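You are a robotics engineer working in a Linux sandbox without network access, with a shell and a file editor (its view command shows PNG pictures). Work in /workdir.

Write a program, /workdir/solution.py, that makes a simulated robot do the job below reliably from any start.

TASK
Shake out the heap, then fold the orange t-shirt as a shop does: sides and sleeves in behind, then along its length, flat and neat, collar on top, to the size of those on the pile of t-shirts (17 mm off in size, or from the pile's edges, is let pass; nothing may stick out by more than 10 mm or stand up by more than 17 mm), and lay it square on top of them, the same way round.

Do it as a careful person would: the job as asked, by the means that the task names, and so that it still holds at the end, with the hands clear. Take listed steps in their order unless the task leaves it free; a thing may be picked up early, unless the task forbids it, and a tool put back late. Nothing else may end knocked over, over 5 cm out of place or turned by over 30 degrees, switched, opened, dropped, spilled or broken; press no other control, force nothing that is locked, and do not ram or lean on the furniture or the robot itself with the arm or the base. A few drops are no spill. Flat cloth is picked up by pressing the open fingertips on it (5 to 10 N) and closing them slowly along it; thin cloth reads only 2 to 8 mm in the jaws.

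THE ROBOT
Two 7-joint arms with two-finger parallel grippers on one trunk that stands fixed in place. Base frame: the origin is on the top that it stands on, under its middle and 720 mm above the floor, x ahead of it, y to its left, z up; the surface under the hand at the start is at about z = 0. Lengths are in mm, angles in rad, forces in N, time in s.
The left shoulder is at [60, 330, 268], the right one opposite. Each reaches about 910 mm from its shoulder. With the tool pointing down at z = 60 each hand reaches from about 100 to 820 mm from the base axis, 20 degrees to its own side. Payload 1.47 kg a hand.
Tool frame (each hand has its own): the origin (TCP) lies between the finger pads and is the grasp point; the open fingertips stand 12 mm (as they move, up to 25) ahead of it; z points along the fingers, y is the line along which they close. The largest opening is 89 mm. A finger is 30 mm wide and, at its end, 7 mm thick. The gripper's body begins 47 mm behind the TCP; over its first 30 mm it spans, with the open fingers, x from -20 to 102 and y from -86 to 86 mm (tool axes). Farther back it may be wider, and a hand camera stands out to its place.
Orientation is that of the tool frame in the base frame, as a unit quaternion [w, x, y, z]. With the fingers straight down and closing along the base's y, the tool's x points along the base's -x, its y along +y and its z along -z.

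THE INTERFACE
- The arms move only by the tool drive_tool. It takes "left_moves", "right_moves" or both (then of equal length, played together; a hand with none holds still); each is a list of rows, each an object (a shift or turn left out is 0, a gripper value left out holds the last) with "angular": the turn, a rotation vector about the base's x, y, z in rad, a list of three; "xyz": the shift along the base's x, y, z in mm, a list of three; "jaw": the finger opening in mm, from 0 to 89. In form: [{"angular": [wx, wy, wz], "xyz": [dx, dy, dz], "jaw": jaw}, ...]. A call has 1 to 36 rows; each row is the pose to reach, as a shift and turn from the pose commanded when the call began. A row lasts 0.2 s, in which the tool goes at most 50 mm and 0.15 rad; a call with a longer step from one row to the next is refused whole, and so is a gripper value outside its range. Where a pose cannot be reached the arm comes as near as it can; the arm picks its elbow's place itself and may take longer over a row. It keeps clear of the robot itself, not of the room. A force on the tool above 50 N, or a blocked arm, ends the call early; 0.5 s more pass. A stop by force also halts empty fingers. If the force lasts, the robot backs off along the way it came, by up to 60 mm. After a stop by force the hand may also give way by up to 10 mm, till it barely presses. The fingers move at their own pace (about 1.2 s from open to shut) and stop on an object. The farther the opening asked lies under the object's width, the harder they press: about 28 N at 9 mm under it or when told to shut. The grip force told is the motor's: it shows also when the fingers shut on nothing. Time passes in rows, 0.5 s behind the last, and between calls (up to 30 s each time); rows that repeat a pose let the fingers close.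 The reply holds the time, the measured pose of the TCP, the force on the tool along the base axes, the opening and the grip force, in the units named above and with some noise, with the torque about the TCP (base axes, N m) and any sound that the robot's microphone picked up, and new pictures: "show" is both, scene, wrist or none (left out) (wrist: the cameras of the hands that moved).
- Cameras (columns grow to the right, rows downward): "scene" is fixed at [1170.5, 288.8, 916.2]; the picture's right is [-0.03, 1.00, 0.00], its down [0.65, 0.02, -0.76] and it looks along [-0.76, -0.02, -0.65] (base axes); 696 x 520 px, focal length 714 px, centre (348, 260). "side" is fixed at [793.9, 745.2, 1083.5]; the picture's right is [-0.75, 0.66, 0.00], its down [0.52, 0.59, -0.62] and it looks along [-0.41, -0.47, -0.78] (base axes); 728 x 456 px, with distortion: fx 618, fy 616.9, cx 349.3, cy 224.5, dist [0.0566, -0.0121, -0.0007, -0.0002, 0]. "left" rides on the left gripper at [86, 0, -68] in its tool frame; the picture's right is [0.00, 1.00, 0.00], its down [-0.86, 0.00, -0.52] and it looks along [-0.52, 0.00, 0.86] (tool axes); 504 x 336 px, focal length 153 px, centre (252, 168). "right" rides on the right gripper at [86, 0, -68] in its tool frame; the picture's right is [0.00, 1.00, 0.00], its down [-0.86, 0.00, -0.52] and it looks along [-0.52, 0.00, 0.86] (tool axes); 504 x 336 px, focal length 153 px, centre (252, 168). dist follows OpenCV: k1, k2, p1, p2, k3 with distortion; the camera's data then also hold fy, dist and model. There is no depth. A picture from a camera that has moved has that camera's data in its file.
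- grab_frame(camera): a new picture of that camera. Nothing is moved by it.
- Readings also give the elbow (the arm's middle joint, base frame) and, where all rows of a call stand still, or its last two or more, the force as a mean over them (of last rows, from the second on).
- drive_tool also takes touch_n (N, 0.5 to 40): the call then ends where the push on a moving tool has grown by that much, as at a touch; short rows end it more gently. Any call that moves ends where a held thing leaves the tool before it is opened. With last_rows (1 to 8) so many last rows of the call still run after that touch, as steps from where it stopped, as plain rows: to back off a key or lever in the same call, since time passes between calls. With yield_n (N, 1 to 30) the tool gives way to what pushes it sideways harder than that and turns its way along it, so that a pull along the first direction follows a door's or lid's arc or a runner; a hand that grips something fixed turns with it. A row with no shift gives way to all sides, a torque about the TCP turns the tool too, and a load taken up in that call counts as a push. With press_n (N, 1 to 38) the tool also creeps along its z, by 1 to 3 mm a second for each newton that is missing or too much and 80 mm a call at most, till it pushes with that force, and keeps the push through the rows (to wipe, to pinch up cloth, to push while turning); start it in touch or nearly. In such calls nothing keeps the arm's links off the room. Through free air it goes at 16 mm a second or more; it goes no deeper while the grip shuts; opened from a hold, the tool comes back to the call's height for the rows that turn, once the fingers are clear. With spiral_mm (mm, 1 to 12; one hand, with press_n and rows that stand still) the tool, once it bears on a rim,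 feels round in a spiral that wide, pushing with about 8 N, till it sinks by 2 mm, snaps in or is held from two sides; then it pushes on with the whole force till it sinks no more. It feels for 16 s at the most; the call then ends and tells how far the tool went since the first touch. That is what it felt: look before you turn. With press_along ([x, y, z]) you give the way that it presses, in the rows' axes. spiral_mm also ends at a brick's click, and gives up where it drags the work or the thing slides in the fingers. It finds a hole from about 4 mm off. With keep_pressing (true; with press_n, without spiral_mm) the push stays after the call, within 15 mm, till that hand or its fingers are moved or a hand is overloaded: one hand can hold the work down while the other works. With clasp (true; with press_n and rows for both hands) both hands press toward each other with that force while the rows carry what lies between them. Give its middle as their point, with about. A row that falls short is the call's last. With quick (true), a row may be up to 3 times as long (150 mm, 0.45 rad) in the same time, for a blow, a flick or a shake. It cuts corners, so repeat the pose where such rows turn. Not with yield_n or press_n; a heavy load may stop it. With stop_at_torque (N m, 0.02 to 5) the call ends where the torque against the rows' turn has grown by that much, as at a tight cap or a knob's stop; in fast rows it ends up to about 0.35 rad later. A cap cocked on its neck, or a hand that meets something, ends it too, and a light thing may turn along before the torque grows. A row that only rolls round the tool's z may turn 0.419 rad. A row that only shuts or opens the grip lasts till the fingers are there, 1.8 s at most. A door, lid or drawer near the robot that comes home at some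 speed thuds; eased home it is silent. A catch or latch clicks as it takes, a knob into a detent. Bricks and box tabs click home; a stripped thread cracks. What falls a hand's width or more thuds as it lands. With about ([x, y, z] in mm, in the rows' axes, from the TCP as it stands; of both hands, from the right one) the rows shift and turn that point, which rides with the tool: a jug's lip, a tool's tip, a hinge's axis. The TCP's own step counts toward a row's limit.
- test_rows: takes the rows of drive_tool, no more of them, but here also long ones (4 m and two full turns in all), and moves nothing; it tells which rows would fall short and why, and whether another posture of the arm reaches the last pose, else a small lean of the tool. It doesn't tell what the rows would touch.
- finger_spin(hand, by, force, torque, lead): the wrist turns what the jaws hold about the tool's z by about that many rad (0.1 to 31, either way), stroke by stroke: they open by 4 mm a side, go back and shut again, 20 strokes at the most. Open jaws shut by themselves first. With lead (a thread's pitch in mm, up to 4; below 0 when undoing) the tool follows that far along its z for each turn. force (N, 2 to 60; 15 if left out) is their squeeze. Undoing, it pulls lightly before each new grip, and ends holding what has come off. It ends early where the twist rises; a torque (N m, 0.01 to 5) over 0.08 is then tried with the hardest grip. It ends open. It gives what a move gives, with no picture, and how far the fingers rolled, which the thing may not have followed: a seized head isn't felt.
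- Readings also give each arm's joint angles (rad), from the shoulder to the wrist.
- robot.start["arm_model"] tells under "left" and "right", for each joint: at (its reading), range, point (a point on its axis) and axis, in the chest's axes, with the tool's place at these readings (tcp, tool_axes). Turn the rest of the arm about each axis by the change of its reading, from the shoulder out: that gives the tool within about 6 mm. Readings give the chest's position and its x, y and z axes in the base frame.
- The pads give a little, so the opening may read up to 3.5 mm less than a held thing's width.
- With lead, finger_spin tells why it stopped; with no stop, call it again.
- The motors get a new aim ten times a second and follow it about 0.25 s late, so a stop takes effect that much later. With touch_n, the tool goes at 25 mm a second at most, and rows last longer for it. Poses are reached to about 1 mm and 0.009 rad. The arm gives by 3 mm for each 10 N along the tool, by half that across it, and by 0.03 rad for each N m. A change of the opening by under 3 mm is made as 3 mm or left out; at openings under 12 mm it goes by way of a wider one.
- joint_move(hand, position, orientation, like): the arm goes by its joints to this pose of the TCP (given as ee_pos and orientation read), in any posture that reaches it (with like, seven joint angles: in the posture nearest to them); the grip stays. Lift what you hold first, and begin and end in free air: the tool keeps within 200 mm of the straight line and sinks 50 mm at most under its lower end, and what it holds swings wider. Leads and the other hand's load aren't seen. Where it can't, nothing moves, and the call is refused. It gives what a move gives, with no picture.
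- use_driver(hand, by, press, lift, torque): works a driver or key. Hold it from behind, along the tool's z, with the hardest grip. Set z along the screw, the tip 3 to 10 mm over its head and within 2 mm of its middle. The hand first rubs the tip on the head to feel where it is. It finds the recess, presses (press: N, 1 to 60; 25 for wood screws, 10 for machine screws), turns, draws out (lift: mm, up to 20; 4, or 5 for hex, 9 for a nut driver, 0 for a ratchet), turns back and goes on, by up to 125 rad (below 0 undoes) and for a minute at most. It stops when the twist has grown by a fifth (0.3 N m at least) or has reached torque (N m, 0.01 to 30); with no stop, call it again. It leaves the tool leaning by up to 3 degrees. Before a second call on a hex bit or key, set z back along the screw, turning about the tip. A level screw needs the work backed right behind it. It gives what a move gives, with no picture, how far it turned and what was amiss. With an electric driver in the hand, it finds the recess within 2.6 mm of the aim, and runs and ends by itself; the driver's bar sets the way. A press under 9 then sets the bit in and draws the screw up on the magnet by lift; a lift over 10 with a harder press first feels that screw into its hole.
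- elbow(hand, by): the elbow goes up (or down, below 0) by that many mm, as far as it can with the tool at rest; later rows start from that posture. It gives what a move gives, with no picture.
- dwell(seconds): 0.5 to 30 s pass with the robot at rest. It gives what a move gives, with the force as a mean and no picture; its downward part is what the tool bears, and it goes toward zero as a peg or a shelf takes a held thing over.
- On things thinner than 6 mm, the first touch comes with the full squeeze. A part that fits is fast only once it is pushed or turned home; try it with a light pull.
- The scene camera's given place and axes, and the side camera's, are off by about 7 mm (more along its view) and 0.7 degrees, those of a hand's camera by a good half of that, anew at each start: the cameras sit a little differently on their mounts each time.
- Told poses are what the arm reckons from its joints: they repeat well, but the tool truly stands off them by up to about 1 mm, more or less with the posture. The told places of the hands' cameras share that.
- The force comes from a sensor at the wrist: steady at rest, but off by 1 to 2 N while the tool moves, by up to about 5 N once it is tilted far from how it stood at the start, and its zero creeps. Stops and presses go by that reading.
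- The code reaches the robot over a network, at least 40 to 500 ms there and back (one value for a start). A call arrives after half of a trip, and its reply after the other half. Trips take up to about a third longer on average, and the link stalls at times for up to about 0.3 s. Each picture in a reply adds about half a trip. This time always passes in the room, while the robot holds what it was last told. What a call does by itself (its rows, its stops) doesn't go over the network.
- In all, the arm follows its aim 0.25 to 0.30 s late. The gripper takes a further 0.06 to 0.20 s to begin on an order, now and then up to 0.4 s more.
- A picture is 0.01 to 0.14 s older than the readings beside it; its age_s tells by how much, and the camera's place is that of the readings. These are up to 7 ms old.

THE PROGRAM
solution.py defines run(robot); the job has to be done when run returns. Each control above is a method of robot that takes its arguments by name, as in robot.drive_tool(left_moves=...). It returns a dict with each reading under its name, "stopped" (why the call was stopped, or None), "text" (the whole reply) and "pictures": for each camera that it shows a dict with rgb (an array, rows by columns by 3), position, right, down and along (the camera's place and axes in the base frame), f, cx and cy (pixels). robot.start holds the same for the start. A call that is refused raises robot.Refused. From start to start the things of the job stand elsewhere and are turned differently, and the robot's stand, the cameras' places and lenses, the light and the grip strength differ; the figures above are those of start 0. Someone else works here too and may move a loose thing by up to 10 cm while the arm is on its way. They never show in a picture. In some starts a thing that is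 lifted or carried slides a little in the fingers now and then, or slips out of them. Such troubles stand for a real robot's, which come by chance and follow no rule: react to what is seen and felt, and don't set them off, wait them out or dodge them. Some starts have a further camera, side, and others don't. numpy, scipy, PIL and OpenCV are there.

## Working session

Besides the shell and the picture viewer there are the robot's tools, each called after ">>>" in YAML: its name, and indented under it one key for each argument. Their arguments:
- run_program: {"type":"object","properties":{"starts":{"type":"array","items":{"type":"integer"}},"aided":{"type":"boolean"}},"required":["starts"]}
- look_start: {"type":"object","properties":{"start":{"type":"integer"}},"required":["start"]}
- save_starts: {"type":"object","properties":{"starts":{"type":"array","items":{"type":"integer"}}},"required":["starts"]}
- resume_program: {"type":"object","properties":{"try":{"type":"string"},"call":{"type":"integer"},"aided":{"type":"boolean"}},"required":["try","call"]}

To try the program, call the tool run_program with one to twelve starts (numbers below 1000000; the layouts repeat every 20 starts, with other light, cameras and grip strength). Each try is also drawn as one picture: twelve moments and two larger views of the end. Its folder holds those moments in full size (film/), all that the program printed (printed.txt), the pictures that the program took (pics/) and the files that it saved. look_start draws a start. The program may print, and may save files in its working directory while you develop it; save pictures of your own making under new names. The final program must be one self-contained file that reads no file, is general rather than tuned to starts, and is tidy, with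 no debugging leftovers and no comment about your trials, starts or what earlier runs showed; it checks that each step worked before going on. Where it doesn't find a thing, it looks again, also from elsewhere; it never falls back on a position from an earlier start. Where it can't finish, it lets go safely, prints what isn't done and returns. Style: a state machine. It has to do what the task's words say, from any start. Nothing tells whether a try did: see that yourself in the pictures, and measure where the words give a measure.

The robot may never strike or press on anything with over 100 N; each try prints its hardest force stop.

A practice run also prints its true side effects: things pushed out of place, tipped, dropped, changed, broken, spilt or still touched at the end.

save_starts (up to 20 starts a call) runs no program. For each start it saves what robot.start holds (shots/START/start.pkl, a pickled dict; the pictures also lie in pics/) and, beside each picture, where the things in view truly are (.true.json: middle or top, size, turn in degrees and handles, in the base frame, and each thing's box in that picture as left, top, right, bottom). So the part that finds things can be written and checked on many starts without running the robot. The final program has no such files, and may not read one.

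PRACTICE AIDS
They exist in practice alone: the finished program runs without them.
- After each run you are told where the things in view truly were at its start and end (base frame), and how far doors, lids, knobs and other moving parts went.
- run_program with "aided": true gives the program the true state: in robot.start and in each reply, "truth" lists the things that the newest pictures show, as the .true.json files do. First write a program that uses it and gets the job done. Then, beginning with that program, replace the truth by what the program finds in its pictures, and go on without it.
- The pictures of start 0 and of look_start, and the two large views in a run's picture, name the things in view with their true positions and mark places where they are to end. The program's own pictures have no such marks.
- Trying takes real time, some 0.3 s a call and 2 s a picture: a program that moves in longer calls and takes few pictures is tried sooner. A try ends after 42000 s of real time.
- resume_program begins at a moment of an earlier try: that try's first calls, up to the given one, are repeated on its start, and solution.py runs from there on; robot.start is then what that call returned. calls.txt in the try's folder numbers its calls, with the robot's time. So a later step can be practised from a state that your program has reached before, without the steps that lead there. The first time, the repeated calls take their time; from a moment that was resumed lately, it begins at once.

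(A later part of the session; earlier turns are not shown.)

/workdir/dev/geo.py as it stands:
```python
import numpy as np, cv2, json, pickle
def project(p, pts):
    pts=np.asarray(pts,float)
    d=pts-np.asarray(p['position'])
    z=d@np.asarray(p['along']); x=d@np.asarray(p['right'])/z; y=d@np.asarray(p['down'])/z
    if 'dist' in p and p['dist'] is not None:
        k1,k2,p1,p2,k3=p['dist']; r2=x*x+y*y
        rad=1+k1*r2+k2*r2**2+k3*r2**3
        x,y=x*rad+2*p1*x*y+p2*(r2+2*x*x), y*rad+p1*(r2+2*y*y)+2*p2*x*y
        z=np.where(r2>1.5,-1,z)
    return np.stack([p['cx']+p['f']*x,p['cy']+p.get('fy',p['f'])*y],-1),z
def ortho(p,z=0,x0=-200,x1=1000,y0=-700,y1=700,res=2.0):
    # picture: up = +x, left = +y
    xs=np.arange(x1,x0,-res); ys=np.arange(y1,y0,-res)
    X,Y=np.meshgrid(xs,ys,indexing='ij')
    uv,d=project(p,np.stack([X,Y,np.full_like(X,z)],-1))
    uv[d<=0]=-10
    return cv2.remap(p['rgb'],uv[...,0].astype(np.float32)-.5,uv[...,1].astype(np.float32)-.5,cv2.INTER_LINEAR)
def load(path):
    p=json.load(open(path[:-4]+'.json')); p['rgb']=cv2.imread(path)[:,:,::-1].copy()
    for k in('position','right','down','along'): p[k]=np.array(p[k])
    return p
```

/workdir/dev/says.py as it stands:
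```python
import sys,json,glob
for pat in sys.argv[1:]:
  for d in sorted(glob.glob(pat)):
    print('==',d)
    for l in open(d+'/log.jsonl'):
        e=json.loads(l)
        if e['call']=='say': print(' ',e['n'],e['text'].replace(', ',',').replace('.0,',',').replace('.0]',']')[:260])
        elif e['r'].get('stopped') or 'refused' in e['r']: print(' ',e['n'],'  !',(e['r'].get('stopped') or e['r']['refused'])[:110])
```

```bash
cd /workdir; python3 dev/says.py 'runs/010_start42' runs/010_start47 runs/010_start29 runs/010_start3[01569] | grep -v -e STATE -e 'LOOK' -e 'square_up' -e 'force on the tool changed' | awk '!(substr($0,7) in s){s[substr($0,7)]=1; print}' | cut -c1-190
```

```text
== runs/010_start42
  24 PLAN 5/-0 lr  from [[732,343],[602,196]] to [[462,109],[657,-229]] lean/pitch [[0,0.01,0,0],[-0,0,0,0]]
  42 fit_body {'origin': [361.9,-167.2],'angle': 23.2,'width': 335.6,'reach': 278.9,'waviness': 19.7}
  42 PLACE [385.  70.] 270
  42 PLAN 14/12 lr  from [[325,-36],[463,-280]] to [[525,46],[245,46]] lean/pitch [[0,-0.01,0.44,0],[0,0,0.45,-0]]
  56 TRUE lay arc [[25,170,3],[23,-165,8],[303,184,10],[318,-156,12],[425,6,2]] top 31.0 open 0.92
  61 TRUE lay arcquick [[25,168,1],[22,-164,8],[307,192,8],[322,-163,11],[427,2,2]] top 31.0 open 0.92
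  62 skip drag -766
  64 TRUE lay wiggle [[26,167,1],[21,-165,8],[323,226,12],[325,-228,12],[428,-2,2]] top 24.0 open 0.96
  68   ! stopped in row 3 (left hand): the arm was blocked (upper arm on something outside); the commanded pose is now 
  68 SETBACK spread lay stopped stopped in row 3 (left hand): the arm was blocked (upper arm on something outside); the commanded pose is now the measured one
  77 TRUE laid [[9,158,5],[-9,-158,2],[317,230,15],[313,-226,11],[415,0,2]] top 23.0 open 0.99
  78 SIDE 1 pinch 2 3 release 0 over 30 [[30,162],[319,246]]
  78 PLAN -40/3 lr l:pile -40@3.0 from [[522,21],[614,-268]] to [[432,22],[336,-266]] lean/pitch [[0.4,0.25,-0.45,0],[-0.15,-0,0.45,0]]
  78 SETBACK fold_sides the hands have no room to take the shirt there
  79 SIDE -1 pinch 0 1 release 1 over 0 [[30,-162],[319,-238]]
  79 PLAN 16/1 lr  from [[245,32],[157,-256]] to [[333,31],[415,-258]] lean/pitch [[0,-0,0.45,0],[0,0,-0.45,0]]
  87 JAWS [3.2,2.8]
  99 TRUE side done [[17,157,5],[-2,-10,21],[326,230,15],[322,35,9],[422,-1,2]] top 23.0 open 0.74
  99 fit_body {'origin': [426.1,61.5],'angle': -92.3,'width': 246.2,'reach': 432.3,'waviness': 1.0}
  99 HALF pinch 2 release 0 drag 70.0
  99 PLAN 2/1 rl r:pile 2@3.0 from [[521,32],[338,48]] to [[509,-264],[326,-257]] lean/pitch [[0.49,-0.1,-0.47,-0.12],[0.5,0.01,-0.46,0.08]]
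  110 JAWS [3.9,3.9]
  121 TRUE packet [[79,89,17],[100,-74,5],[-6,176,15],[11,-22,7],[103,-54,2]] top 42.0 open 0.42
  121 STACK end 1 pinch 0
  121 PLAN -3/4 lr r:room -3@6.0 from [[301,-254],[560,-278]] to [[529,78],[789,93]] lean/pitch [[-0.25,-0.06,0.35,-0.09],[0.23,0.45,-0.27,0.13]]
  130 SETBACK stack the fingers did not catch the cloth
  137 TRUE packet [[77,88,17],[96,-81,5],[-4,176,15],[11,-23,7],[103,-55,2]] top 43.0 open 0.42
  137 PLAN -2/5 lr r:room -2@6.0 from [[300,-256],[559,-280]] to [[529,79],[788,94]] lean/pitch [[-0.25,0,0.33,-0.09],[0.23,0.49,-0.29,0.15]]
  152 TRUE packet [[91,76,17],[90,-93,5],[19,173,15],[12,-28,7],[100,-72,2]] top 42.0 open 0.43
  152 PLAN -6/4 lr r:room -6@6.0 from [[305,-263],[572,-261]] to [[526,77],[792,92]] lean/pitch [[-0.25,-0.03,0.36,-0.11],[0.23,0.45,-0.27,0.12]]
  167 TRUE packet [[40,116,18],[97,-55,8],[-63,180,15],[4,-9,8],[102,-18,2]] top 42.0 open 0.43
  167 PLAN 2/5 lr r:room 2@6.0 from [[275,-262],[514,-328]] to [[535,89],[781,103]] lean/pitch [[-0.24,-0.05,0.42,0.07],[0.23,0.59,-0.29,0.11]]
  177 SETBACK stack the fingertips find nothing to press on
== runs/010_start47
  24 PLAN 8/5 lr  from [[753,332],[601,205]] to [[515,112],[133,31]] lean/pitch [[0,0.48,0,0],[-0,0,0,0]]
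  42 fit_body {'origin': [379.4,-169.3],'angle': 100.2,'width': 324.8,'reach': 298.5,'waviness': 8.4}
  42 PLACE [317. 144.] 276
  42 PLAN 8/1 lr  from [[514,-112],[241,-169]] to [[458,135],[181,105]] lean/pitch [[0,-0,0.45,0],[0,-0,0.45,0]]
  57 TRUE lay arcquick [[20,167,10],[32,-160,5],[321,168,8],[338,-179,23],[428,27,5]] top 35.0 open 0.86
  60 TRUE lay drag [[19,167,11],[31,-160,4],[316,188,8],[336,-192,22],[438,19,2]] top 28.0 open 0.91
  63 TRUE lay wiggle [[19,167,11],[30,-159,4],[287,171,8],[307,-177,21],[433,22,2]] top 26.0 open 0.85
  64 skip brush -23
  64 skip drop -14
  68 TRUE lay quick [[20,167,10],[31,-159,4],[324,168,6],[329,-196,15],[438,23,3]] top 26.0 open 0.9
  69 skip C -15
  69 skip arc -14
  69 skip drag -13
  81 TRUE laid [[-83,16,15],[83,-16,50],[268,87,9],[-68,-6,9],[153,0,2]] top 64.0 open 0.27
  81 PLAN 0/4 lr r:post 0@9.0 from [[316,-256],[324,-364]] to [[374,126],[265,114]] lean/pitch [[0,-0.38,0.37,-0.56],[-0,0.27,0.51,0.06]]
  94 SETBACK spread the shirt slipped from the fingers
  101 TRUE laid [[-105,18,24],[105,-18,31],[111,-23,6],[262,-93,20],[226,0,5]] top 57.0 open 0.36
  101 PLACE [317. 144.] 276
  101 PLAN 10/1 lr  from [[390,108],[338,-49]] to [[402,129],[237,111]] lean/pitch [[0,-0.08,0.45,-0.12],[0,0.08,0.45,0.12]]
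  120 TRUE laid [[-84,11,18],[84,-11,17],[173,76,8],[311,14,10],[270,0,5]] top 43.0 open 0.54
  120 PLAN 14/2 lr  from [[424,120],[246,98]] to [[409,129],[230,111]] lean/pitch [[0,-0.07,0.45,-0.07],[0,-0.07,-0.45,-0.07]]
  140 TRUE laid [[-81,2,2],[81,-2,14],[174,67,9],[322,20,15],[288,0,3]] top 47.0 open 0.54
  141 UNROLL 1 1
  141 PLAN 30/0 l  from [[437,-290]] to [[380,-282]] lean/pitch [[0,0,0,0]]
  148 SETBACK fold_sides the fingers did not catch the cloth
  150 UNROLL -1 2
  150 PLAN 21/0 r  from [[128,-258]] to [[132,-260]] lean/pitch [[0,0,0,0]]
  158 fit_body {'origin': [321.7,151.6],'angle': -91.2,'width': 223.5,'reach': 421.9,'waviness': 6.6}
  158 HALF pinch 0 release 1 drag 140.0
  158 PLAN 30/1 lr  from [[411,116],[258,119]] to [[407,-88],[254,-85]] lean/pitch [[0.1,-0.16,-0.45,-0.16],[-0.1,-0.16,0.45,-0.16]]
  167 JAWS [4,4]
  179 TRUE packet [[-81,22,25],[46,18,42],[-44,76,7],[95,7,9],[54,-9,3]] top 47.0 open 0.29
  179 STACK end 1 pinch 1
  179 PLAN 8/2 lr  from [[244,-143],[418,-128]] to [[500,59],[662,122]] lean/pitch [[-0.58,0.14,0.57,0.08],[-0.58,-0.12,0.35,-0.38]]
  198 TRUE packet [[-82,21,25],[45,17,42],[-44,75,7],[95,6,9],[54,-10,3]] top 47.0 open 0.29
  198 PLAN 7/3 lr  from [[244,-143],[419,-128]] to [[499,59],[663,123]] lean/pitch [[0.59,-0.06,-0.47,-0.03],[-0.57,-0.19,0.3,-0.31]]
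  217 TRUE packet [[-82,21,25],[45,17,42],[-44,75,7],[94,6,9],[54,-10,3]] top 47.0 open 0.29
  217 PLAN 7/2 lr  from [[244,-143],[419,-128]] to [[500,59],[663,122]] lean/pitch [[-0.58,0.13,0.56,0.2],[-0.58,-0.13,0.34,-0.27]]
== runs/010_start29
  24 PLAN 30/-4 lr  from [[393,80],[584,23]] to [[203,45],[464,-245]] lean/pitch [[0,-0,0,-0],[0,-0,0,-0]]
  42 fit_body {'origin': [471.4,102.7],'angle': -127,'width': 343.6,'reach': 277.5,'waviness': 29.1}
  42 PLACE [504.  22.] 162
  42 PLAN 14/25 lr  from [[357,169],[560,-29]] to [[525,164],[438,-105]] lean/pitch [[0,0,0.45,-0],[0,0,-0.45,0]]
  54 skip C -23
  56 TRUE lay arc [[25,167,1],[21,-167,7],[341,173,4],[319,-171,1],[425,11,2]] top 42.0 open 0.88
  61 TRUE lay arcquick [[26,166,1],[21,-168,7],[350,132,3],[333,-141,1],[426,10,2]] top 30.0 open 0.86
  62 skip drag -43
  64 TRUE lay wiggle [[26,166,1],[21,-168,7],[335,151,9],[317,-138,1],[423,18,2]] top 33.0 open 0.86
  69 TRUE lay brush [[26,165,1],[21,-169,8],[329,194,7],[324,-193,28],[426,13,2]] top 33.0 open 0.89
  74 TRUE lay drop [[26,165,1],[21,-168,8],[345,168,3],[355,-225,13],[427,8,2]] top 37.0 open 0.89
  79 TRUE lay quick [[27,164,1],[20,-169,8],[356,150,4],[318,-172,1],[428,7,2]] top 27.0 open 0.88
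  84 TRUE lay drop [[26,165,1],[20,-168,7],[346,167,7],[318,-199,1],[425,6,2]] top 30.0 open 0.88
  91 TRUE laid [[12,159,2],[-12,-159,3],[337,164,7],[295,-201,1],[409,0,2]] top 30.0 open 0.89
  92 UNROLL 1 1
  92 PLAN 20/1 l  from [[122,-2]] to [[138,53]] lean/pitch [[0,-0,0,-0]]
  105 TRUE unrolled [[12,161,2],[-2,-155,4],[337,110,10],[311,-195,1],[405,34,2]] top 38.0 open 0.82
  105 SIDE 1 pinch 1 2 release 2 over 0 [[30,168],[293,154]]
  105 PLAN 6/1 rl  from [[421,-104],[174,-10]] to [[454,11],[213,127]] lean/pitch [[0,-0.2,0.45,0],[-0.45,-0,0.45,0]]
  115 JAWS [1.2,2.8]
  127 TRUE side done [[7,34,18],[0,-157,3],[334,20,19],[311,-195,1],[407,31,2]] top 34.0 open 0.7
  128 SIDE -1 pinch 3 0 release 0 over 30 [[30,-158],[302,-228]]
  128 PLAN 14/1 lr  from [[492,183],[238,295]] to [[471,81],[193,82]] lean/pitch [[0.15,0,-0.45,0],[0,-0,0.45,0]]
  139 SETBACK fold_sides the fingertips find nothing to press on
  142 fit_body {'origin': [506.2,64.4],'angle': 164.7,'width': 244.5,'reach': 422.1,'waviness': 2.1}
  142 HALF pinch 0 release 0 drag 0.0
  142 PLAN 10/1 rl  from [[452,-23],[505,169]] to [[116,69],[168,261]] lean/pitch [[-0.1,-0.01,0.42,0.02],[-0.1,-0.04,0.46,0]]
  152 JAWS [4,3.5]
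  163 TRUE packet [[70,95,4],[110,-83,16],[24,67,16],[45,-151,1],[88,92,2]] top 37.0 open 0.39
  163 STACK end 0 pinch 1
  163 PLAN 10/4 lr r:pile -4@3.0 from [[345,217],[230,10]] to [[121,-145],[276,-324]] lean/pitch [[0.58,0.04,-0.2,0.14],[0.54,0.16,-0.34,0.21]]
  180 TRUE packet [[70,96,4],[111,-81,17],[24,67,16],[47,-151,1],[88,93,2]] top 37.0 open 0.4
  180 PLAN 10/3 lr r:pile -3@3.0 from [[347,217],[230,9]] to [[120,-145],[276,-325]] lean/pitch [[0.58,-0.05,-0.2,0.11],[-0.54,-0.12,0.36,-0.15]]
  197 TRUE packet [[70,96,4],[112,-82,17],[25,67,16],[48,-151,1],[88,92,2]] top 37.0 open 0.4
  197 STACK other end 1
  197 PLAN -31/4 lr l:joint -13@1.0 l:self -22@1.0 l:room -29@2.0 r:post -22@1.0 arms -31@0.8 from [[199,303],[79,90]] to [[248,-30],[408,-215]] lean/pitch [[-0.57,-0.54,0.46,0.05],[0.53,0.0
  197 SETBACK stack the hands have no room to take the shirt there
  201 PLAN -31/4 lr l:joint -13@1.0 l:self -22@1.0 l:room -29@2.0 r:post -23@1.0 arms -31@0.8 from [[199,303],[79,90]] to [[248,-30],[408,-215]] lean/pitch [[-0.57,-0.54,0.47,0.05],[0.53,0.0
  205 TRUE packet [[67,97,4],[113,-80,17],[23,67,16],[50,-150,1],[86,94,2]] top 37.0 open 0.4
  205 PLAN -32/4 lr l:joint -14@0.8 l:room -17@3.1 r:post -26@1.0 arms -32@0.6 from [[201,303],[77,93]] to [[248,-30],[407,-215]] lean/pitch [[0.58,0.31,-0.41,-0.02],[0.51,0.12,-0.37,0.17]]
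== runs/010_start30
  24 PLAN 14/-13 lr  from [[423,33],[615,5]] to [[51,73],[389,-122]] lean/pitch [[0,0,0,0],[0,-0.01,0,-0]]
  42 fit_body {'origin': [313.3,184.4],'angle': -117.5,'width': 356,'reach': 254.5,'waviness': 18.2}
  42 PLACE [525.  -1.] 168
  42 PLAN 13/43 lr  from [[182,223],[423,82]] to [[531,141],[473,-132]] lean/pitch [[0,0,0.45,-0],[0,0.01,0.45,-0]]
  57 TRUE lay brush [[22,172,8],[20,-159,1],[324,194,4],[351,-221,6],[422,23,4]] top 51.0 open 0.89
  62 TRUE lay drop [[22,171,8],[24,-159,1],[306,208,10],[328,-185,1],[422,23,3]] top 49.0 open 0.89
  67 TRUE lay quick [[21,171,8],[24,-159,1],[324,193,3],[338,-158,1],[426,19,2]] top 50.0 open 0.87
  70 TRUE lay C [[21,171,8],[25,-159,1],[308,186,8],[336,-149,1],[423,22,5]] top 51.0 open 0.88
  71 skip arc -29
  71 skip arcquick -31
  71 skip drag -41
  73 TRUE lay wiggle [[20,170,8],[25,-160,1],[314,179,8],[333,-138,1],[422,31,2]] top 50.0 open 0.87
  76 TRUE lay base [[20,170,8],[24,-159,1],[316,173,7],[336,-146,1],[424,23,3]] top 48.0 open 0.88
  83 TRUE laid [[7,158,7],[-7,-158,2],[306,154,7],[313,-165,1],[407,0,3]] top 49.0 open 0.89
  84 UNROLL 1 0
  84 PLAN 30/1 l  from [[144,-82]] to [[159,2]] lean/pitch [[0,-0,0,-0]]
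  98 TRUE unrolled [[12,157,11],[-6,-158,3],[306,114,10],[313,-164,1],[406,13,2]] top 44.0 open 0.8
  98 SIDE 1 pinch 2 3 release 1 over 30 [[30,164],[291,138]]
  98 PLAN -9/2 rl l:pile -9@3.8 from [[454,-138],[200,-79]] to [[470,-45],[225,66]] lean/pitch [[-0.44,-0.04,0.45,0],[-0.15,0.2,0.45,0]]
  99 UNROLL -1 1
  99 PLAN 30/0 l  from [[191,179]] to [[183,122]] lean/pitch [[0,0,0,0]]
  112 TRUE unrolled [[26,141,12],[21,-177,3],[336,83,8],[326,-137,1],[418,-31,12]] top 40.0 open 0.7
  112 SIDE -1 pinch 0 1 release 2 over 0 [[30,-174],[294,-160]]
  112 PLAN 30/1 rl  from [[504,148],[242,180]] to [[489,37],[220,17]] lean/pitch [[0,0,-0.45,0],[0,0,-0.45,0]]
  121 JAWS [3.6,2.9]
  134 TRUE side done [[28,142,13],[14,-8,16],[328,135,6],[315,-14,30],[418,-32,2]] top 40.0 open 0.6
  134 fit_body {'origin': [498.9,-36],'angle': 164.6,'width': 207.6,'reach': 422.9,'waviness': 13.0}
  134 HALF pinch 0 release 2 drag 70.0
  134 PLAN 7/2 rl  from [[446,-117],[491,57]] to [[176,-43],[224,131]] lean/pitch [[-0.1,0.15,0.33,0.06],[-0.1,-0.07,0.41,-0.15]]
  143 JAWS [2.9,4.8]
  155 TRUE packet [[70,92,19],[58,-62,18],[12,121,8],[8,-39,19],[103,-48,2]] top 44.0 open 0.36
  155 STACK other end 0
  155 PLAN -53/16 lr l:joint -11@9.0 r:room 4@9.0 r:pile -69@3.0 arms -16@9.0 from [[342,126],[316,-90]] to [[141,-187],[292,-342]] lean/pitch [[-0.52,0.18,0.06,0.69],[0.58,0.55,-0.1,-0.28]]
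  158 TRUE packet [[69,93,19],[58,-61,18],[11,121,8],[8,-39,19],[103,-47,2]] top 44.0 open 0.36
  158 PLAN -45/5 lr r:pile -74@3.0 arms -0@9.0 from [[343,124],[315,-90]] to [[141,-187],[292,-342]] lean/pitch [[0.58,0.17,-0.1,-0.05],[0.58,0.55,-0.28,0.27]]
  161 TRUE packet [[70,92,19],[58,-62,18],[12,121,8],[8,-39,19],[102,-48,2]] top 44.0 open 0.36
  161 PLAN -56/5 lr r:pile -64@3.0 arms -1@9.0 from [[341,126],[316,-89]] to [[141,-187],[292,-343]] lean/pitch [[0.58,0.21,-0.11,-0.2],[0.57,0.59,-0.29,0.26]]
  164 TRUE packet [[70,92,19],[58,-61,18],[12,121,8],[8,-39,19],[102,-48,2]] top 44.0 open 0.36
  164 PLAN -56/5 lr r:pile -66@3.0 arms -1@9.0 from [[342,126],[316,-90]] to [[141,-187],[292,-343]] lean/pitch [[0.58,0.21,-0.11,-0.2],[0.57,0.58,-0.29,0.26]]
  167 PLAN -45/5 lr r:pile -68@3.0 arms -1@9.0 from [[342,125],[316,-90]] to [[141,-188],[292,-342]] lean/pitch [[0.58,0.23,-0.11,-0.08],[0.57,0.56,-0.29,0.26]]
== runs/010_start31
  24 PLAN 30/-6 lr  from [[360,93],[548,32]] to [[170,49],[460,-212]] lean/pitch [[0,-0,0,-0],[0,-0,0,-0]]
  42 fit_body {'origin': [448.6,100.5],'angle': -128.9,'width': 355.6,'reach': 247.5,'waviness': 20.0}
  42 PLACE [495.  44.] 168
  42 PLAN 10/7 lr  from [[327,167],[535,-23]] to [[501,187],[442,-89]] lean/pitch [[0,0,0.45,-0],[0,-0.07,0.45,-0]]
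  56 TRUE lay wiggle [[26,166,1],[22,-166,6],[328,202,1],[327,-204,2],[430,9,2]] top 29.0 open 0.94
  61 TRUE lay brush [[25,166,1],[23,-166,7],[343,185,4],[327,-186,1],[202,12,2]] top 32.0 open 0.71
  66 TRUE lay drop [[25,166,1],[22,-166,7],[343,238,7],[313,-173,1],[426,8,2]] top 33.0 open 0.92
  71 TRUE lay quick [[26,165,1],[21,-166,7],[364,197,9],[337,-144,1],[430,5,2]] top 41.0 open 0.91
  72 skip C -39
  72 skip arc -69
  72 skip arcquick -71
  72 skip drag -46
  76 TRUE lay drop [[25,166,1],[21,-165,7],[372,169,1],[346,-155,1],[428,2,2]] top 31.0 open 0.9
  83 TRUE laid [[10,161,7],[-10,-161,6],[358,167,1],[327,-157,1],[411,0,2]] top 31.0 open 0.91
  84 UNROLL 1 2
  84 PLAN 15/1 l  from [[115,-18]] to [[116,-14]] lean/pitch [[0,-0,0,-0]]
  96 TRUE unrolled [[8,168,4],[-2,-154,7],[348,171,4],[326,-152,1],[412,22,2]] top 32.0 open 0.89
  96 SIDE 1 pinch 1 2 release 1 over 0 [[30,170],[338,202]]
  96 PLAN 3/2 rl l:pile 3@3.0 from [[421,-96],[114,-61]] to [[444,26],[150,127]] lean/pitch [[0,-0.01,0.45,0],[0.44,0.2,-0.45,0]]
  108 UNROLL -1 0
  108 PLAN 30/0 l  from [[161,235]] to [[148,151]] lean/pitch [[0,0,0,0]]
  120 TRUE unrolled [[11,163,2],[16,-160,11],[356,145,4],[324,-79,11],[425,-20,2]] top 35.0 open 0.76
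  120 SIDE -1 pinch 3 0 release 2 over 30 [[30,-156],[335,-110]]
  120 PLAN 14/1 rl  from [[473,192],[163,183]] to [[458,94],[148,88]] lean/pitch [[0.15,-0.05,-0.45,0],[0,-0,-0.45,0]]
  129 JAWS [2.5,3.6]
  141 TRUE side done [[11,148,2],[7,13,11],[356,145,4],[323,24,39],[424,-17,2]] top 43.0 open 0.61
  141 fit_body {'origin': [463.6,8.9],'angle': 172.9,'width': 223,'reach': 424.3,'waviness': 4.0}
  141 HALF pinch 2 release 1 drag 140.0
  141 PLAN 12/2 rl  from [[429,-74],[463,91]] to [[210,-47],[231,120]] lean/pitch [[-0.5,0.1,0.49,0.02],[-0.5,-0.1,0.35,-0.3]]
  151 SETBACK fold_length the fingertips find nothing to press on
  162 JAWS [2.9,4]
  174 TRUE packet [[85,86,22],[75,-42,19],[53,96,4],[24,-27,29],[100,-88,2]] top 37.0 open 0.35
  174 STACK end 0 pinch 2
  174 PLAN 11/2 lr  from [[188,120],[200,-76]] to [[318,-72],[378,-259]] lean/pitch [[-0.13,0.07,0.45,0.01],[-0.15,-0.06,0.45,-0.01]]
  180   ! stopped in row 5 (right hand): the force on the tool passed its limit at 59 N (the readings are from after the
  182 JAWS [1.1,7.6]
  183   ! stopped in row 7 (left hand): the held thing left the tool; the commanded pose is now the measured one
  203 TRUE stacked [[23,275,11],[-30,159,19],[66,244,28],[0,137,4],[11,328,2]] top 36.0 open 0.35
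  209 PAT [[325,-100,29],[369,-232,29]] [np.float64(10.0),np.float64(11.0)]
  219 TRUE patted [[23,275,11],[-30,159,19],[66,244,28],[0,137,4],[11,328,2]] top 36.0 open 0.35
== runs/010_start35
  24 PLAN 12/-17 lr  from [[351,68],[547,49]] to [[85,-69],[473,-110]] lean/pitch [[0,-0,0,-0],[0,-0.01,0,-0]]
  43 fit_body {'origin': [291.5,135.3],'angle': -100.2,'width': 343.9,'reach': 261.9,'waviness': 44.2}
  43 PLACE [499.   7.] 174
  43 PLAN 6/75 lr  from [[141,119],[422,88]] to [[490,150],[460,-131]] lean/pitch [[0,-0.01,0.44,-0.01],[0,0,0.45,-0]]
  58 TRUE lay drop [[23,171,1],[22,-162,1],[302,227,8],[336,-213,11],[419,20,2]] top 49.0 open 0.92
  63 TRUE lay quick [[25,171,1],[24,-161,1],[304,196,6],[321,-187,9],[420,20,2]] top 48.0 open 0.9
  66 TRUE lay C [[23,170,1],[24,-161,1],[311,183,6],[324,-143,7],[421,20,2]] top 49.0 open 0.88
  69 TRUE lay arc [[24,169,1],[25,-160,1],[314,183,7],[323,-155,8],[420,22,2]] top 48.0 open 0.89
  70 skip arcquick -32
  70 skip drag -60
  70 skip wiggle -20
  70 skip brush -56
  70 skip drop -27
  82 TRUE laid [[-77,37,43],[77,-37,66],[-59,129,13],[108,-135,9],[47,0,2]] top 80.0 open 0.24
  82 PLACE [531. -20.] 150
  82 PLAN -26/91 lr l:joint -19@9.0 l:room -25@7.0 r:post -26@3.2 arms -9@3.1 from [[100,99],[80,-43]] to [[545,54],[474,-70]] lean/pitch [[-0.07,-0.26,-0.34,0.09],[-0.08,-0.31,-0.49,0.54]]
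  82 SETBACK spread the hands have no room to take the shirt there
  86 PLAN -26/74 lr r:post -26@3.2 arms -2@3.1 from [[108,114],[79,-43]] to [[488,128],[455,-29]] lean/pitch [[-0.04,-0.42,-0.34,-0.04],[-0.06,-0.39,-0.45,0.14]]
  90 PLAN -26/89 lr l:room -17@9.0 r:post -26@3.2 arms -3@3.0 from [[107,111],[79,-43]] to [[549,60],[471,-76]] lean/pitch [[-0.04,-0.25,-0.15,0.09],[-0.06,-0.37,-0.45,0.37]]
  96 PLAN -28/72 lr r:post -28@3.2 arms -5@3.1 from [[108,114],[80,-44]] to [[488,128],[455,-29]] lean/pitch [[-0.02,-0.29,-0.46,-0.1],[-0.05,-0.27,-0.45,0.13]]
== runs/010_start36
  24 PLAN 30/-18 lr  from [[451,28],[646,-7]] to [[185,34],[475,-227]] lean/pitch [[0,-0,0,-0],[0,-0,0,-0]]
  42 fit_body {'origin': [463.4,79.8],'angle': -132.9,'width': 364,'reach': 253.5,'waviness': 23.4}
  42 PLACE [ 548. -147.] 138
  42 PLAN 30/111 lr  from [[344,156],[544,-42]] to [[625,-26],[436,-236]] lean/pitch [[0,0,0.45,-0],[0,-0,-0.45,0]]
  58 TRUE lay quick [[24,171,3],[24,-156,2],[289,207,7],[319,-191,12],[423,16,2]] top 48.0 open 0.89
  61 TRUE lay C [[24,172,2],[23,-157,1],[301,176,8],[321,-184,1],[420,20,2]] top 48.0 open 0.88
  64 TRUE lay arc [[24,170,2],[23,-156,1],[310,169,8],[324,-158,1],[420,19,2]] top 48.0 open 0.88
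  69 TRUE lay arcquick [[23,170,2],[22,-154,1],[310,181,8],[329,-151,1],[420,20,2]] top 49.0 open 0.88
  70 skip drag -18
  72 TRUE lay wiggle [[23,170,2],[24,-155,1],[308,175,9],[327,-140,1],[420,27,2]] top 48.0 open 0.87
  77 TRUE lay brush [[23,170,3],[24,-155,1],[324,172,3],[352,-223,12],[422,21,2]] top 48.0 open 0.9
  82 TRUE lay drop [[24,168,2],[23,-156,2],[314,176,3],[326,-200,1],[421,18,2]] top 48.0 open 0.88
  85 TRUE lay base [[24,169,3],[24,-155,2],[316,174,3],[327,-156,1],[421,18,2]] top 48.0 open 0.87
  92 TRUE laid [[15,158,6],[-15,-158,2],[307,163,3],[301,-168,1],[404,0,2]] top 48.0 open 0.89
  93 PLAN 30/0 l  from [[184,-22]] to [[221,23]] lean/pitch [[0,-0,0,-0]]
  105 TRUE unrolled [[14,159,2],[5,-154,6],[309,146,7],[313,-158,1],[405,50,2]] top 48.0 open 0.79
  105 SIDE 1 pinch 0 1 release 2 over 0 [[30,166],[302,166]]
  105 PLAN 13/1 rl  from [[427,-224],[209,-60]] to [[486,-151],[316,73]] lean/pitch [[0,-0,0.45,0],[0,-0,0.45,0]]
  114 JAWS [3.2,2.4]
  126 TRUE side done [[10,48,15],[5,-154,6],[309,-8,16],[313,-159,1],[406,31,2]] top 33.0 open 0.69
  127 PLAN 30/0 l  from [[330,179]] to [[328,175]] lean/pitch [[0,0,0,0]]
  140 TRUE unrolled [[19,40,15],[5,-168,4],[310,-54,15],[305,-183,1],[418,-40,2]] top 30.0 open 0.65
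  140 SIDE -1 pinch 2 3 release 0 over 30 [[30,-170],[292,-206]]
  140 PLAN 6/3 lr  from [[593,5],[406,194]] to [[531,-83],[282,18]] lean/pitch [[0.45,0.12,-0.46,0.02],[0.14,0.38,-0.43,-0.13]]
  149 JAWS [2.4,2.8]
  160 TRUE side done [[19,50,14],[5,-20,13],[307,26,23],[308,-35,15],[418,-26,2]] top 37.0 open 0.43
  160 fit_body {'origin': [520.9,-154.2],'angle': 139.7,'width': 153.1,'reach': 434.9,'waviness': 2.0}
  160 HALF pinch 2 release 2 drag 0.0
  160 PLAN -43/10 lr l:joint -3@3.3 l:pile -35@4.0 arms -43@2.0 from [[474,-174],[541,-94]] to [[190,67],[258,147]] lean/pitch [[0.34,-0.94,-0.46,-0.24],[-0.41,-0.86,0.26,-0.37]]
  160 SETBACK fold_length the hands have no room to take the shirt there
== runs/010_start39
  23 PLAN 9/-13 lr  from [[494,-16],[674,-94]] to [[-67,139],[128,-199]] lean/pitch [[-0,-0,-0.12,0.23],[0,-0.01,0,0]]
  36 SETBACK inspect no hand gets above the spot to look at
```

```bash
cd /workdir; COLS=6 python3 dev/strip.py view/a.png 560 1.9 2:8 runs/010_start{22,42,47,28,31,30}; python3 -c "
import cv2;print(cv2.imread('view/a.png').shape)"
```

```text
(1764, 1764, 3)
```

View /workdir/view/a.png

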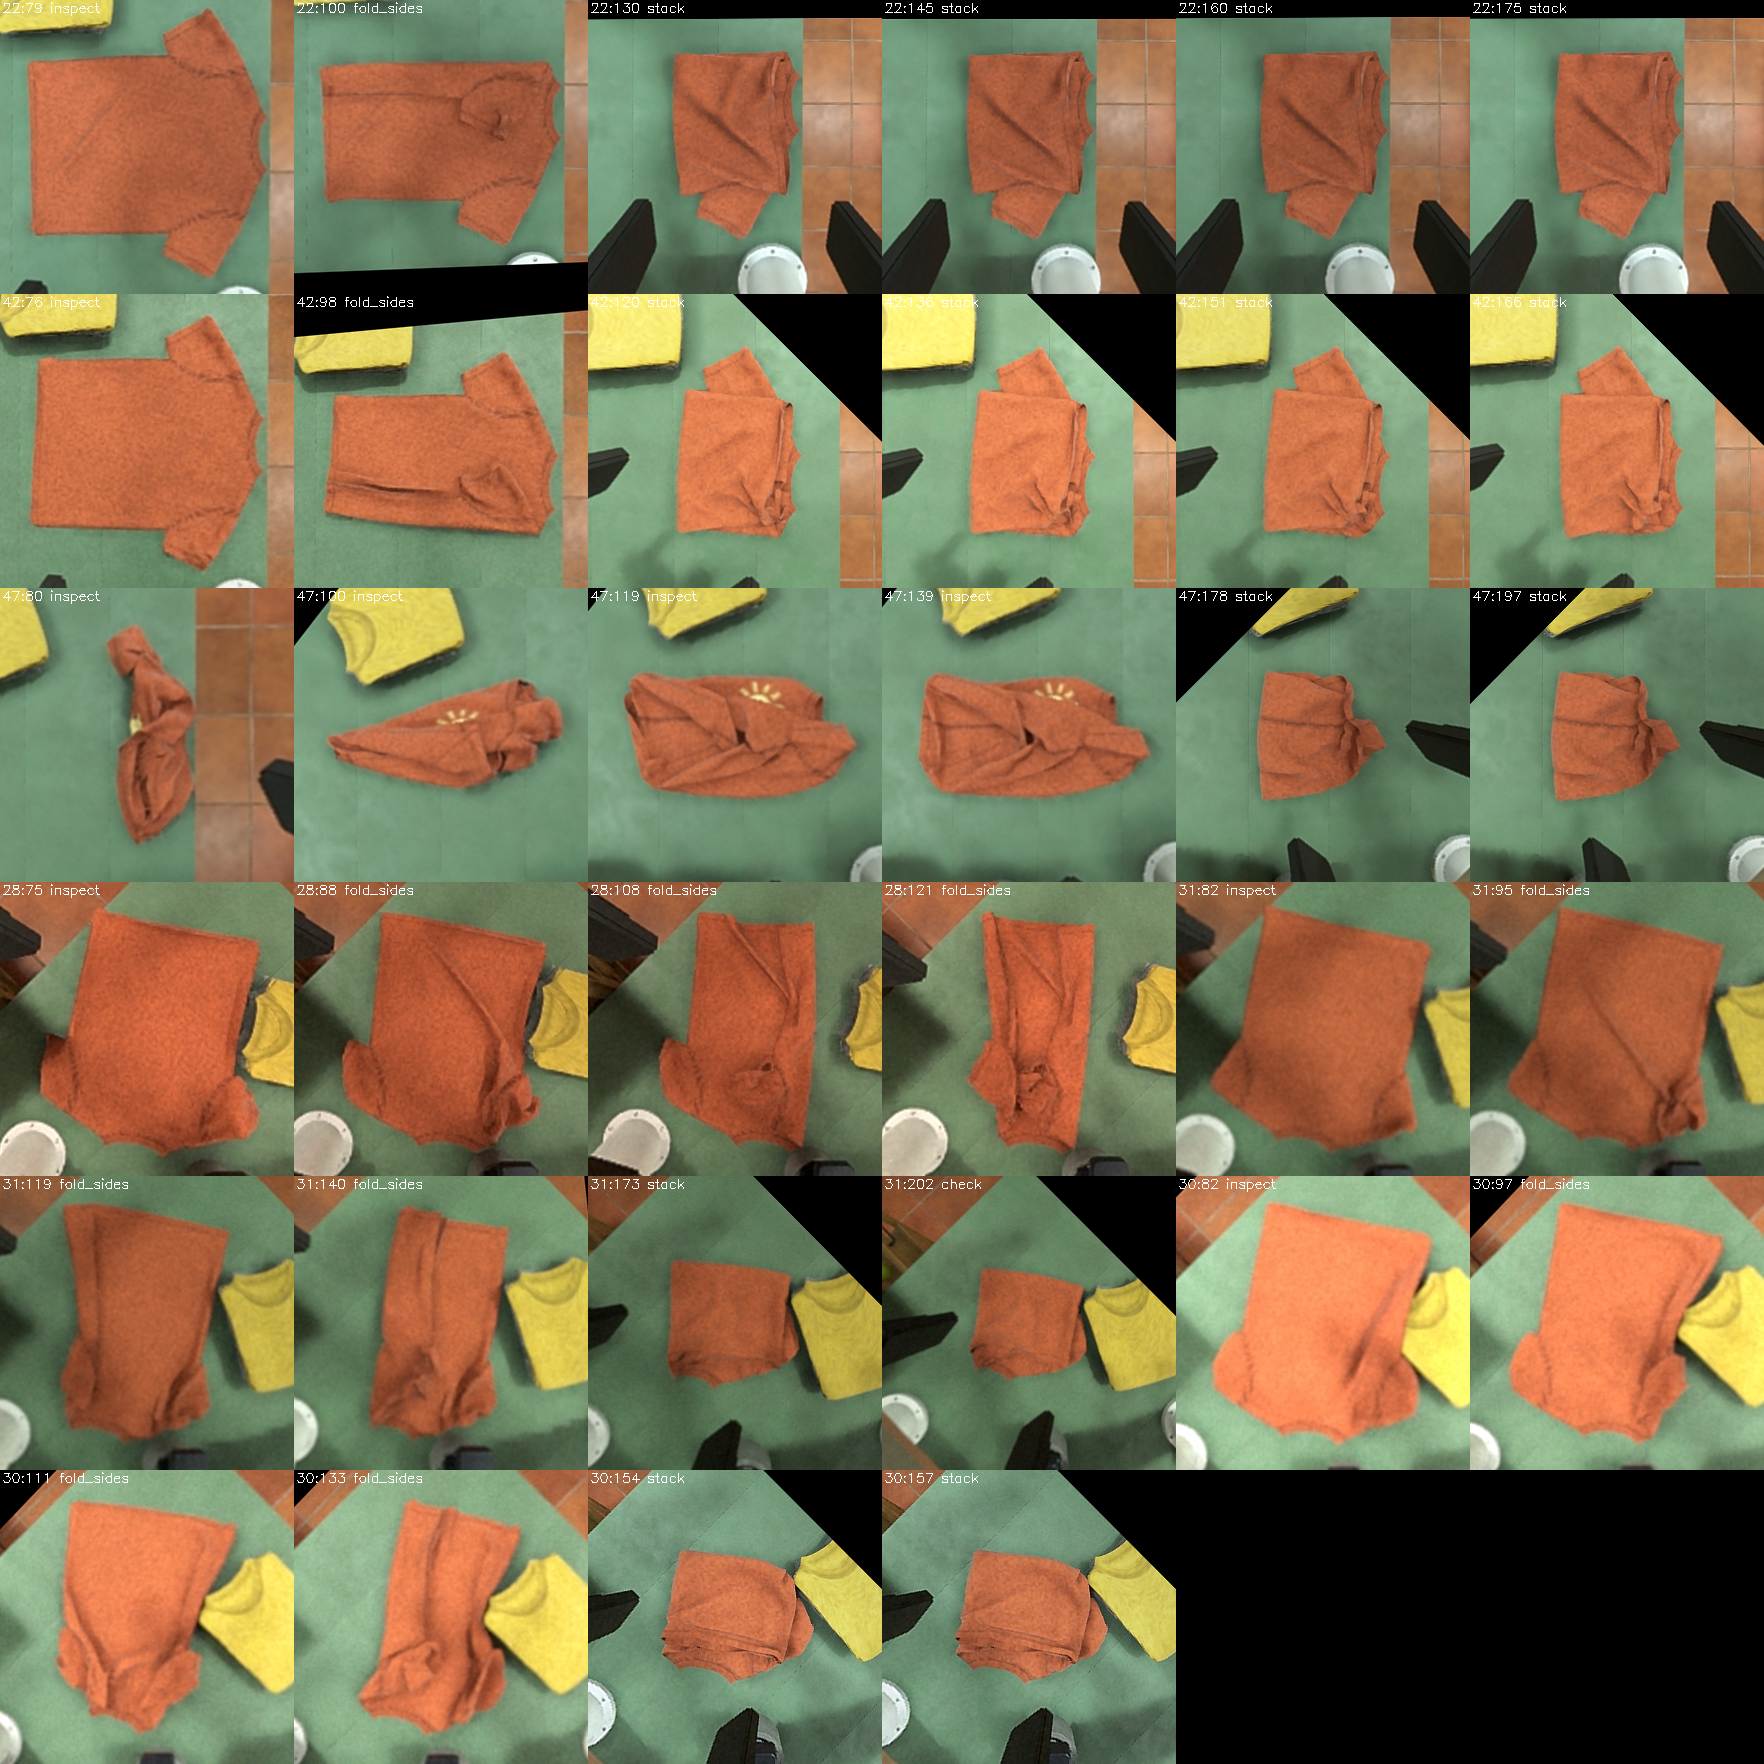

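```bash
cd /workdir; ls runs/010_start42/film runs/010_start27/film | head -40; python3 - <<'E'
import sys,glob,cv2,numpy as np
ims=[]
for s in (42,27,47,36):
    fs=sorted(glob.glob(f'runs/010_start{s}/film/*.png'))
    for f in fs[1:7]:
        im=cv2.imread(f); print(f,im.shape)
E
```

```text
runs/010_start27/film:
00_0s.png
01_20s.png
02_38s.png
03_65s.png
04_95s.png
05_136s.png
06_158s.png
07_180s.png
08_195s.png
09_220s.png
10_239s.png
11_267s.png

runs/010_start42/film:
00_0s.png
01_29s.png
02_53s.png
03_89s.png
04_136s.png
05_159s.png
06_185s.png
07_222s.png
08_270s.png
09_338s.png
10_378s.png
11_443s.png
runs/010_start42/film/01_29s.png (400, 640, 3)
runs/010_start42/film/02_53s.png (400, 640, 3)
runs/010_start42/film/03_89s.png (400, 640, 3)
runs/010_start42/film/04_136s.png (400, 640, 3)
runs/010_start42/film/05_159s.png (400, 640, 3)
runs/010_start42/film/06_185s.png (400, 640, 3)
runs/010_start27/film/01_20s.png (400, 640, 3)
runs/010_start27/film/02_38s.png (400, 640, 3)
runs/010_start27/film/03_65s.png (400, 640, 3)
runs/010_start27/film/04_95s.png (400, 640, 3)
runs/010_start27/film/05_136s.png (400, 640, 3)
runs/010_start27/film/06_158s.png (400, 640, 3)
runs/010_start47/film/01_27s.png (400, 640, 3)
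runs/010_start47/film/02_66s.png (400, 640, 3)
runs/010_start47/film/03_92s.png (400, 640, 3)
runs/010_start47/film/04_137s.png (400, 640, 3)
runs/010_start47/film/05_159s.png (400, 640, 3)
runs/010_start47/film/06_197s.png (400, 640, 3)
runs/010_start36/film/01_26s.png (400, 640, 3)
runs/010_start36/film/02_54s.png (400, 640, 3)
runs/010_start36/film/03_76s.png (400, 640, 3)
runs/010_start36/film/04_125s.png (400, 640, 3)
runs/010_start36/film/05_147s.png (400, 640, 3)
runs/010_start36/film/06_168s.png (400, 640, 3)
```

View /workdir/runs/010_start27/film.png

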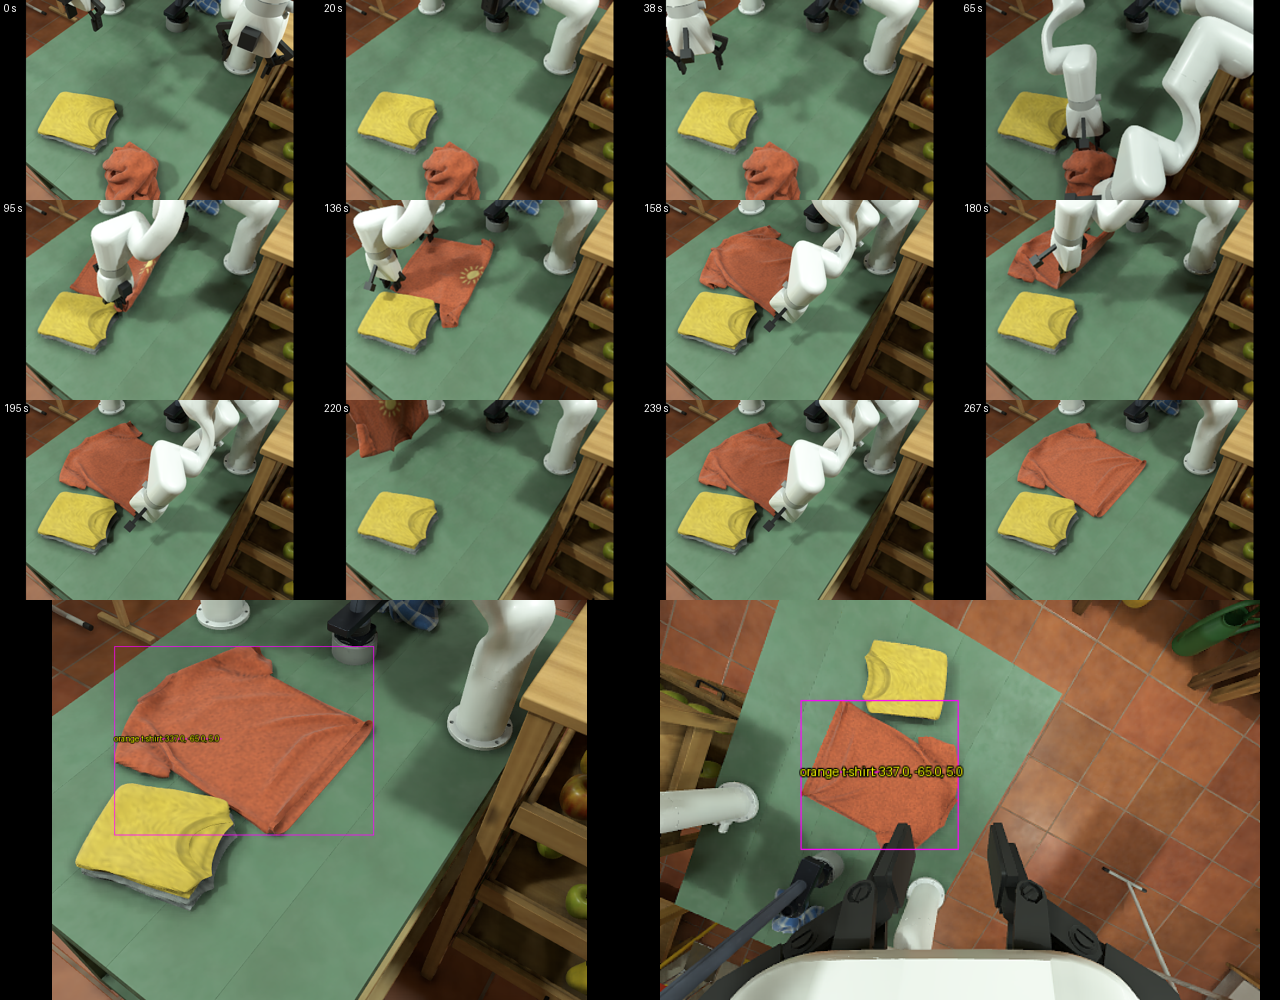

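```bash
cd /workdir; COLS=4 python3 dev/strip.py view/a.png 560 1.4 1:2 runs/010_start{22,42,27,47,28,31,30,35,36,29,21}; python3 - <<'E'
import json,numpy as np
for s in (22,42,27,47,28,31,30,35,36,29,21):
    E=[json.loads(l) for l in open(f'runs/010_start{s}/log.jsonl')]
    n=0
    for e in E:
        if e['call']=='say':
            if e['text'].startswith('LOOK'): n+=1
            if n==2: break
        else:
            for t in e['r'].get('truth') or []:
                if t['name'].startswith('orange'): T=t
    P=np.array(T['own_corners']+[T['neck']],float); o=P[:2,:2].mean(0); u=P[2:4,:2].mean(0)-o; u/=np.linalg.norm(u); v=np.array([-u[1],u[0]])
    print(s,[[round((p[:2]-o)@u),round((p[:2]-o)@v),round(p[2])] for p in P],T['top_z'],T['lies_open'])
print(T)
E
```

```text
22 [[-9, -150, 13], [9, 150, 5], [241, 200, 9], [239, -200, 19], [133, -9, 6]] 49.0 0.58
42 [[-12, -157, 7], [12, 157, 9], [221, 206, 8], [234, -206, 18], [134, -7, 6]] 52.0 0.57
27 [[-13, 154, 2], [13, -154, 10], [259, -212, 4], [250, 212, 11], [169, 19, 2]] 40.0 0.69
47 [[-11, 156, 2], [11, -156, 9], [268, -213, 11], [230, 213, 16], [171, 14, 2]] 42.0 0.68
28 [[-2, -157, 2], [2, 157, 2], [216, 197, 3], [227, -197, 16], [136, 1, 6]] 68.0 0.57
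31 [[-6, -158, 2], [6, 158, 3], [218, 196, 11], [212, -196, 17], [134, -3, 6]] 55.0 0.55
30 [[-7, -157, 7], [7, 157, 5], [213, 194, 17], [218, -194, 14], [140, -4, 6]] 50.0 0.56
35 [[-4, -158, 6], [4, 158, 2], [213, 204, 6], [215, -204, 18], [137, -2, 6]] 55.0 0.58
36 [[-6, -159, 4], [6, 159, 2], [196, 207, 15], [211, -207, 14], [140, -4, 6]] 47.0 0.57
29 [[-7, -158, 9], [7, 158, 3], [246, 201, 8], [210, -201, 16], [153, 7, 6]] 70.0 0.58
21 [[-5, -159, 3], [5, 159, 2], [222, 195, 7], [226, -195, 17], [131, 3, 6]] 76.0 0.56
{'name': 'orange t-shirt', 'centre': [349.0, -35.0, 22.0], 'corners': [[347.0, 189.0, 3.0], [143.0, 0.0, 8.0], [458.0, -226.0, 7.0], [577.0, -32.0, 2.0]], 'top_z': 76.0, 'own_corners': [[347.0, 189.0, 3.0], [577.0, -32.0, 2.0], [458.0, -217.0, 7.0], [166.0, 42.0, 17.0]], 'lies_open': 0.56, 'neck': [376.0, -21.0, 6.0]}
```

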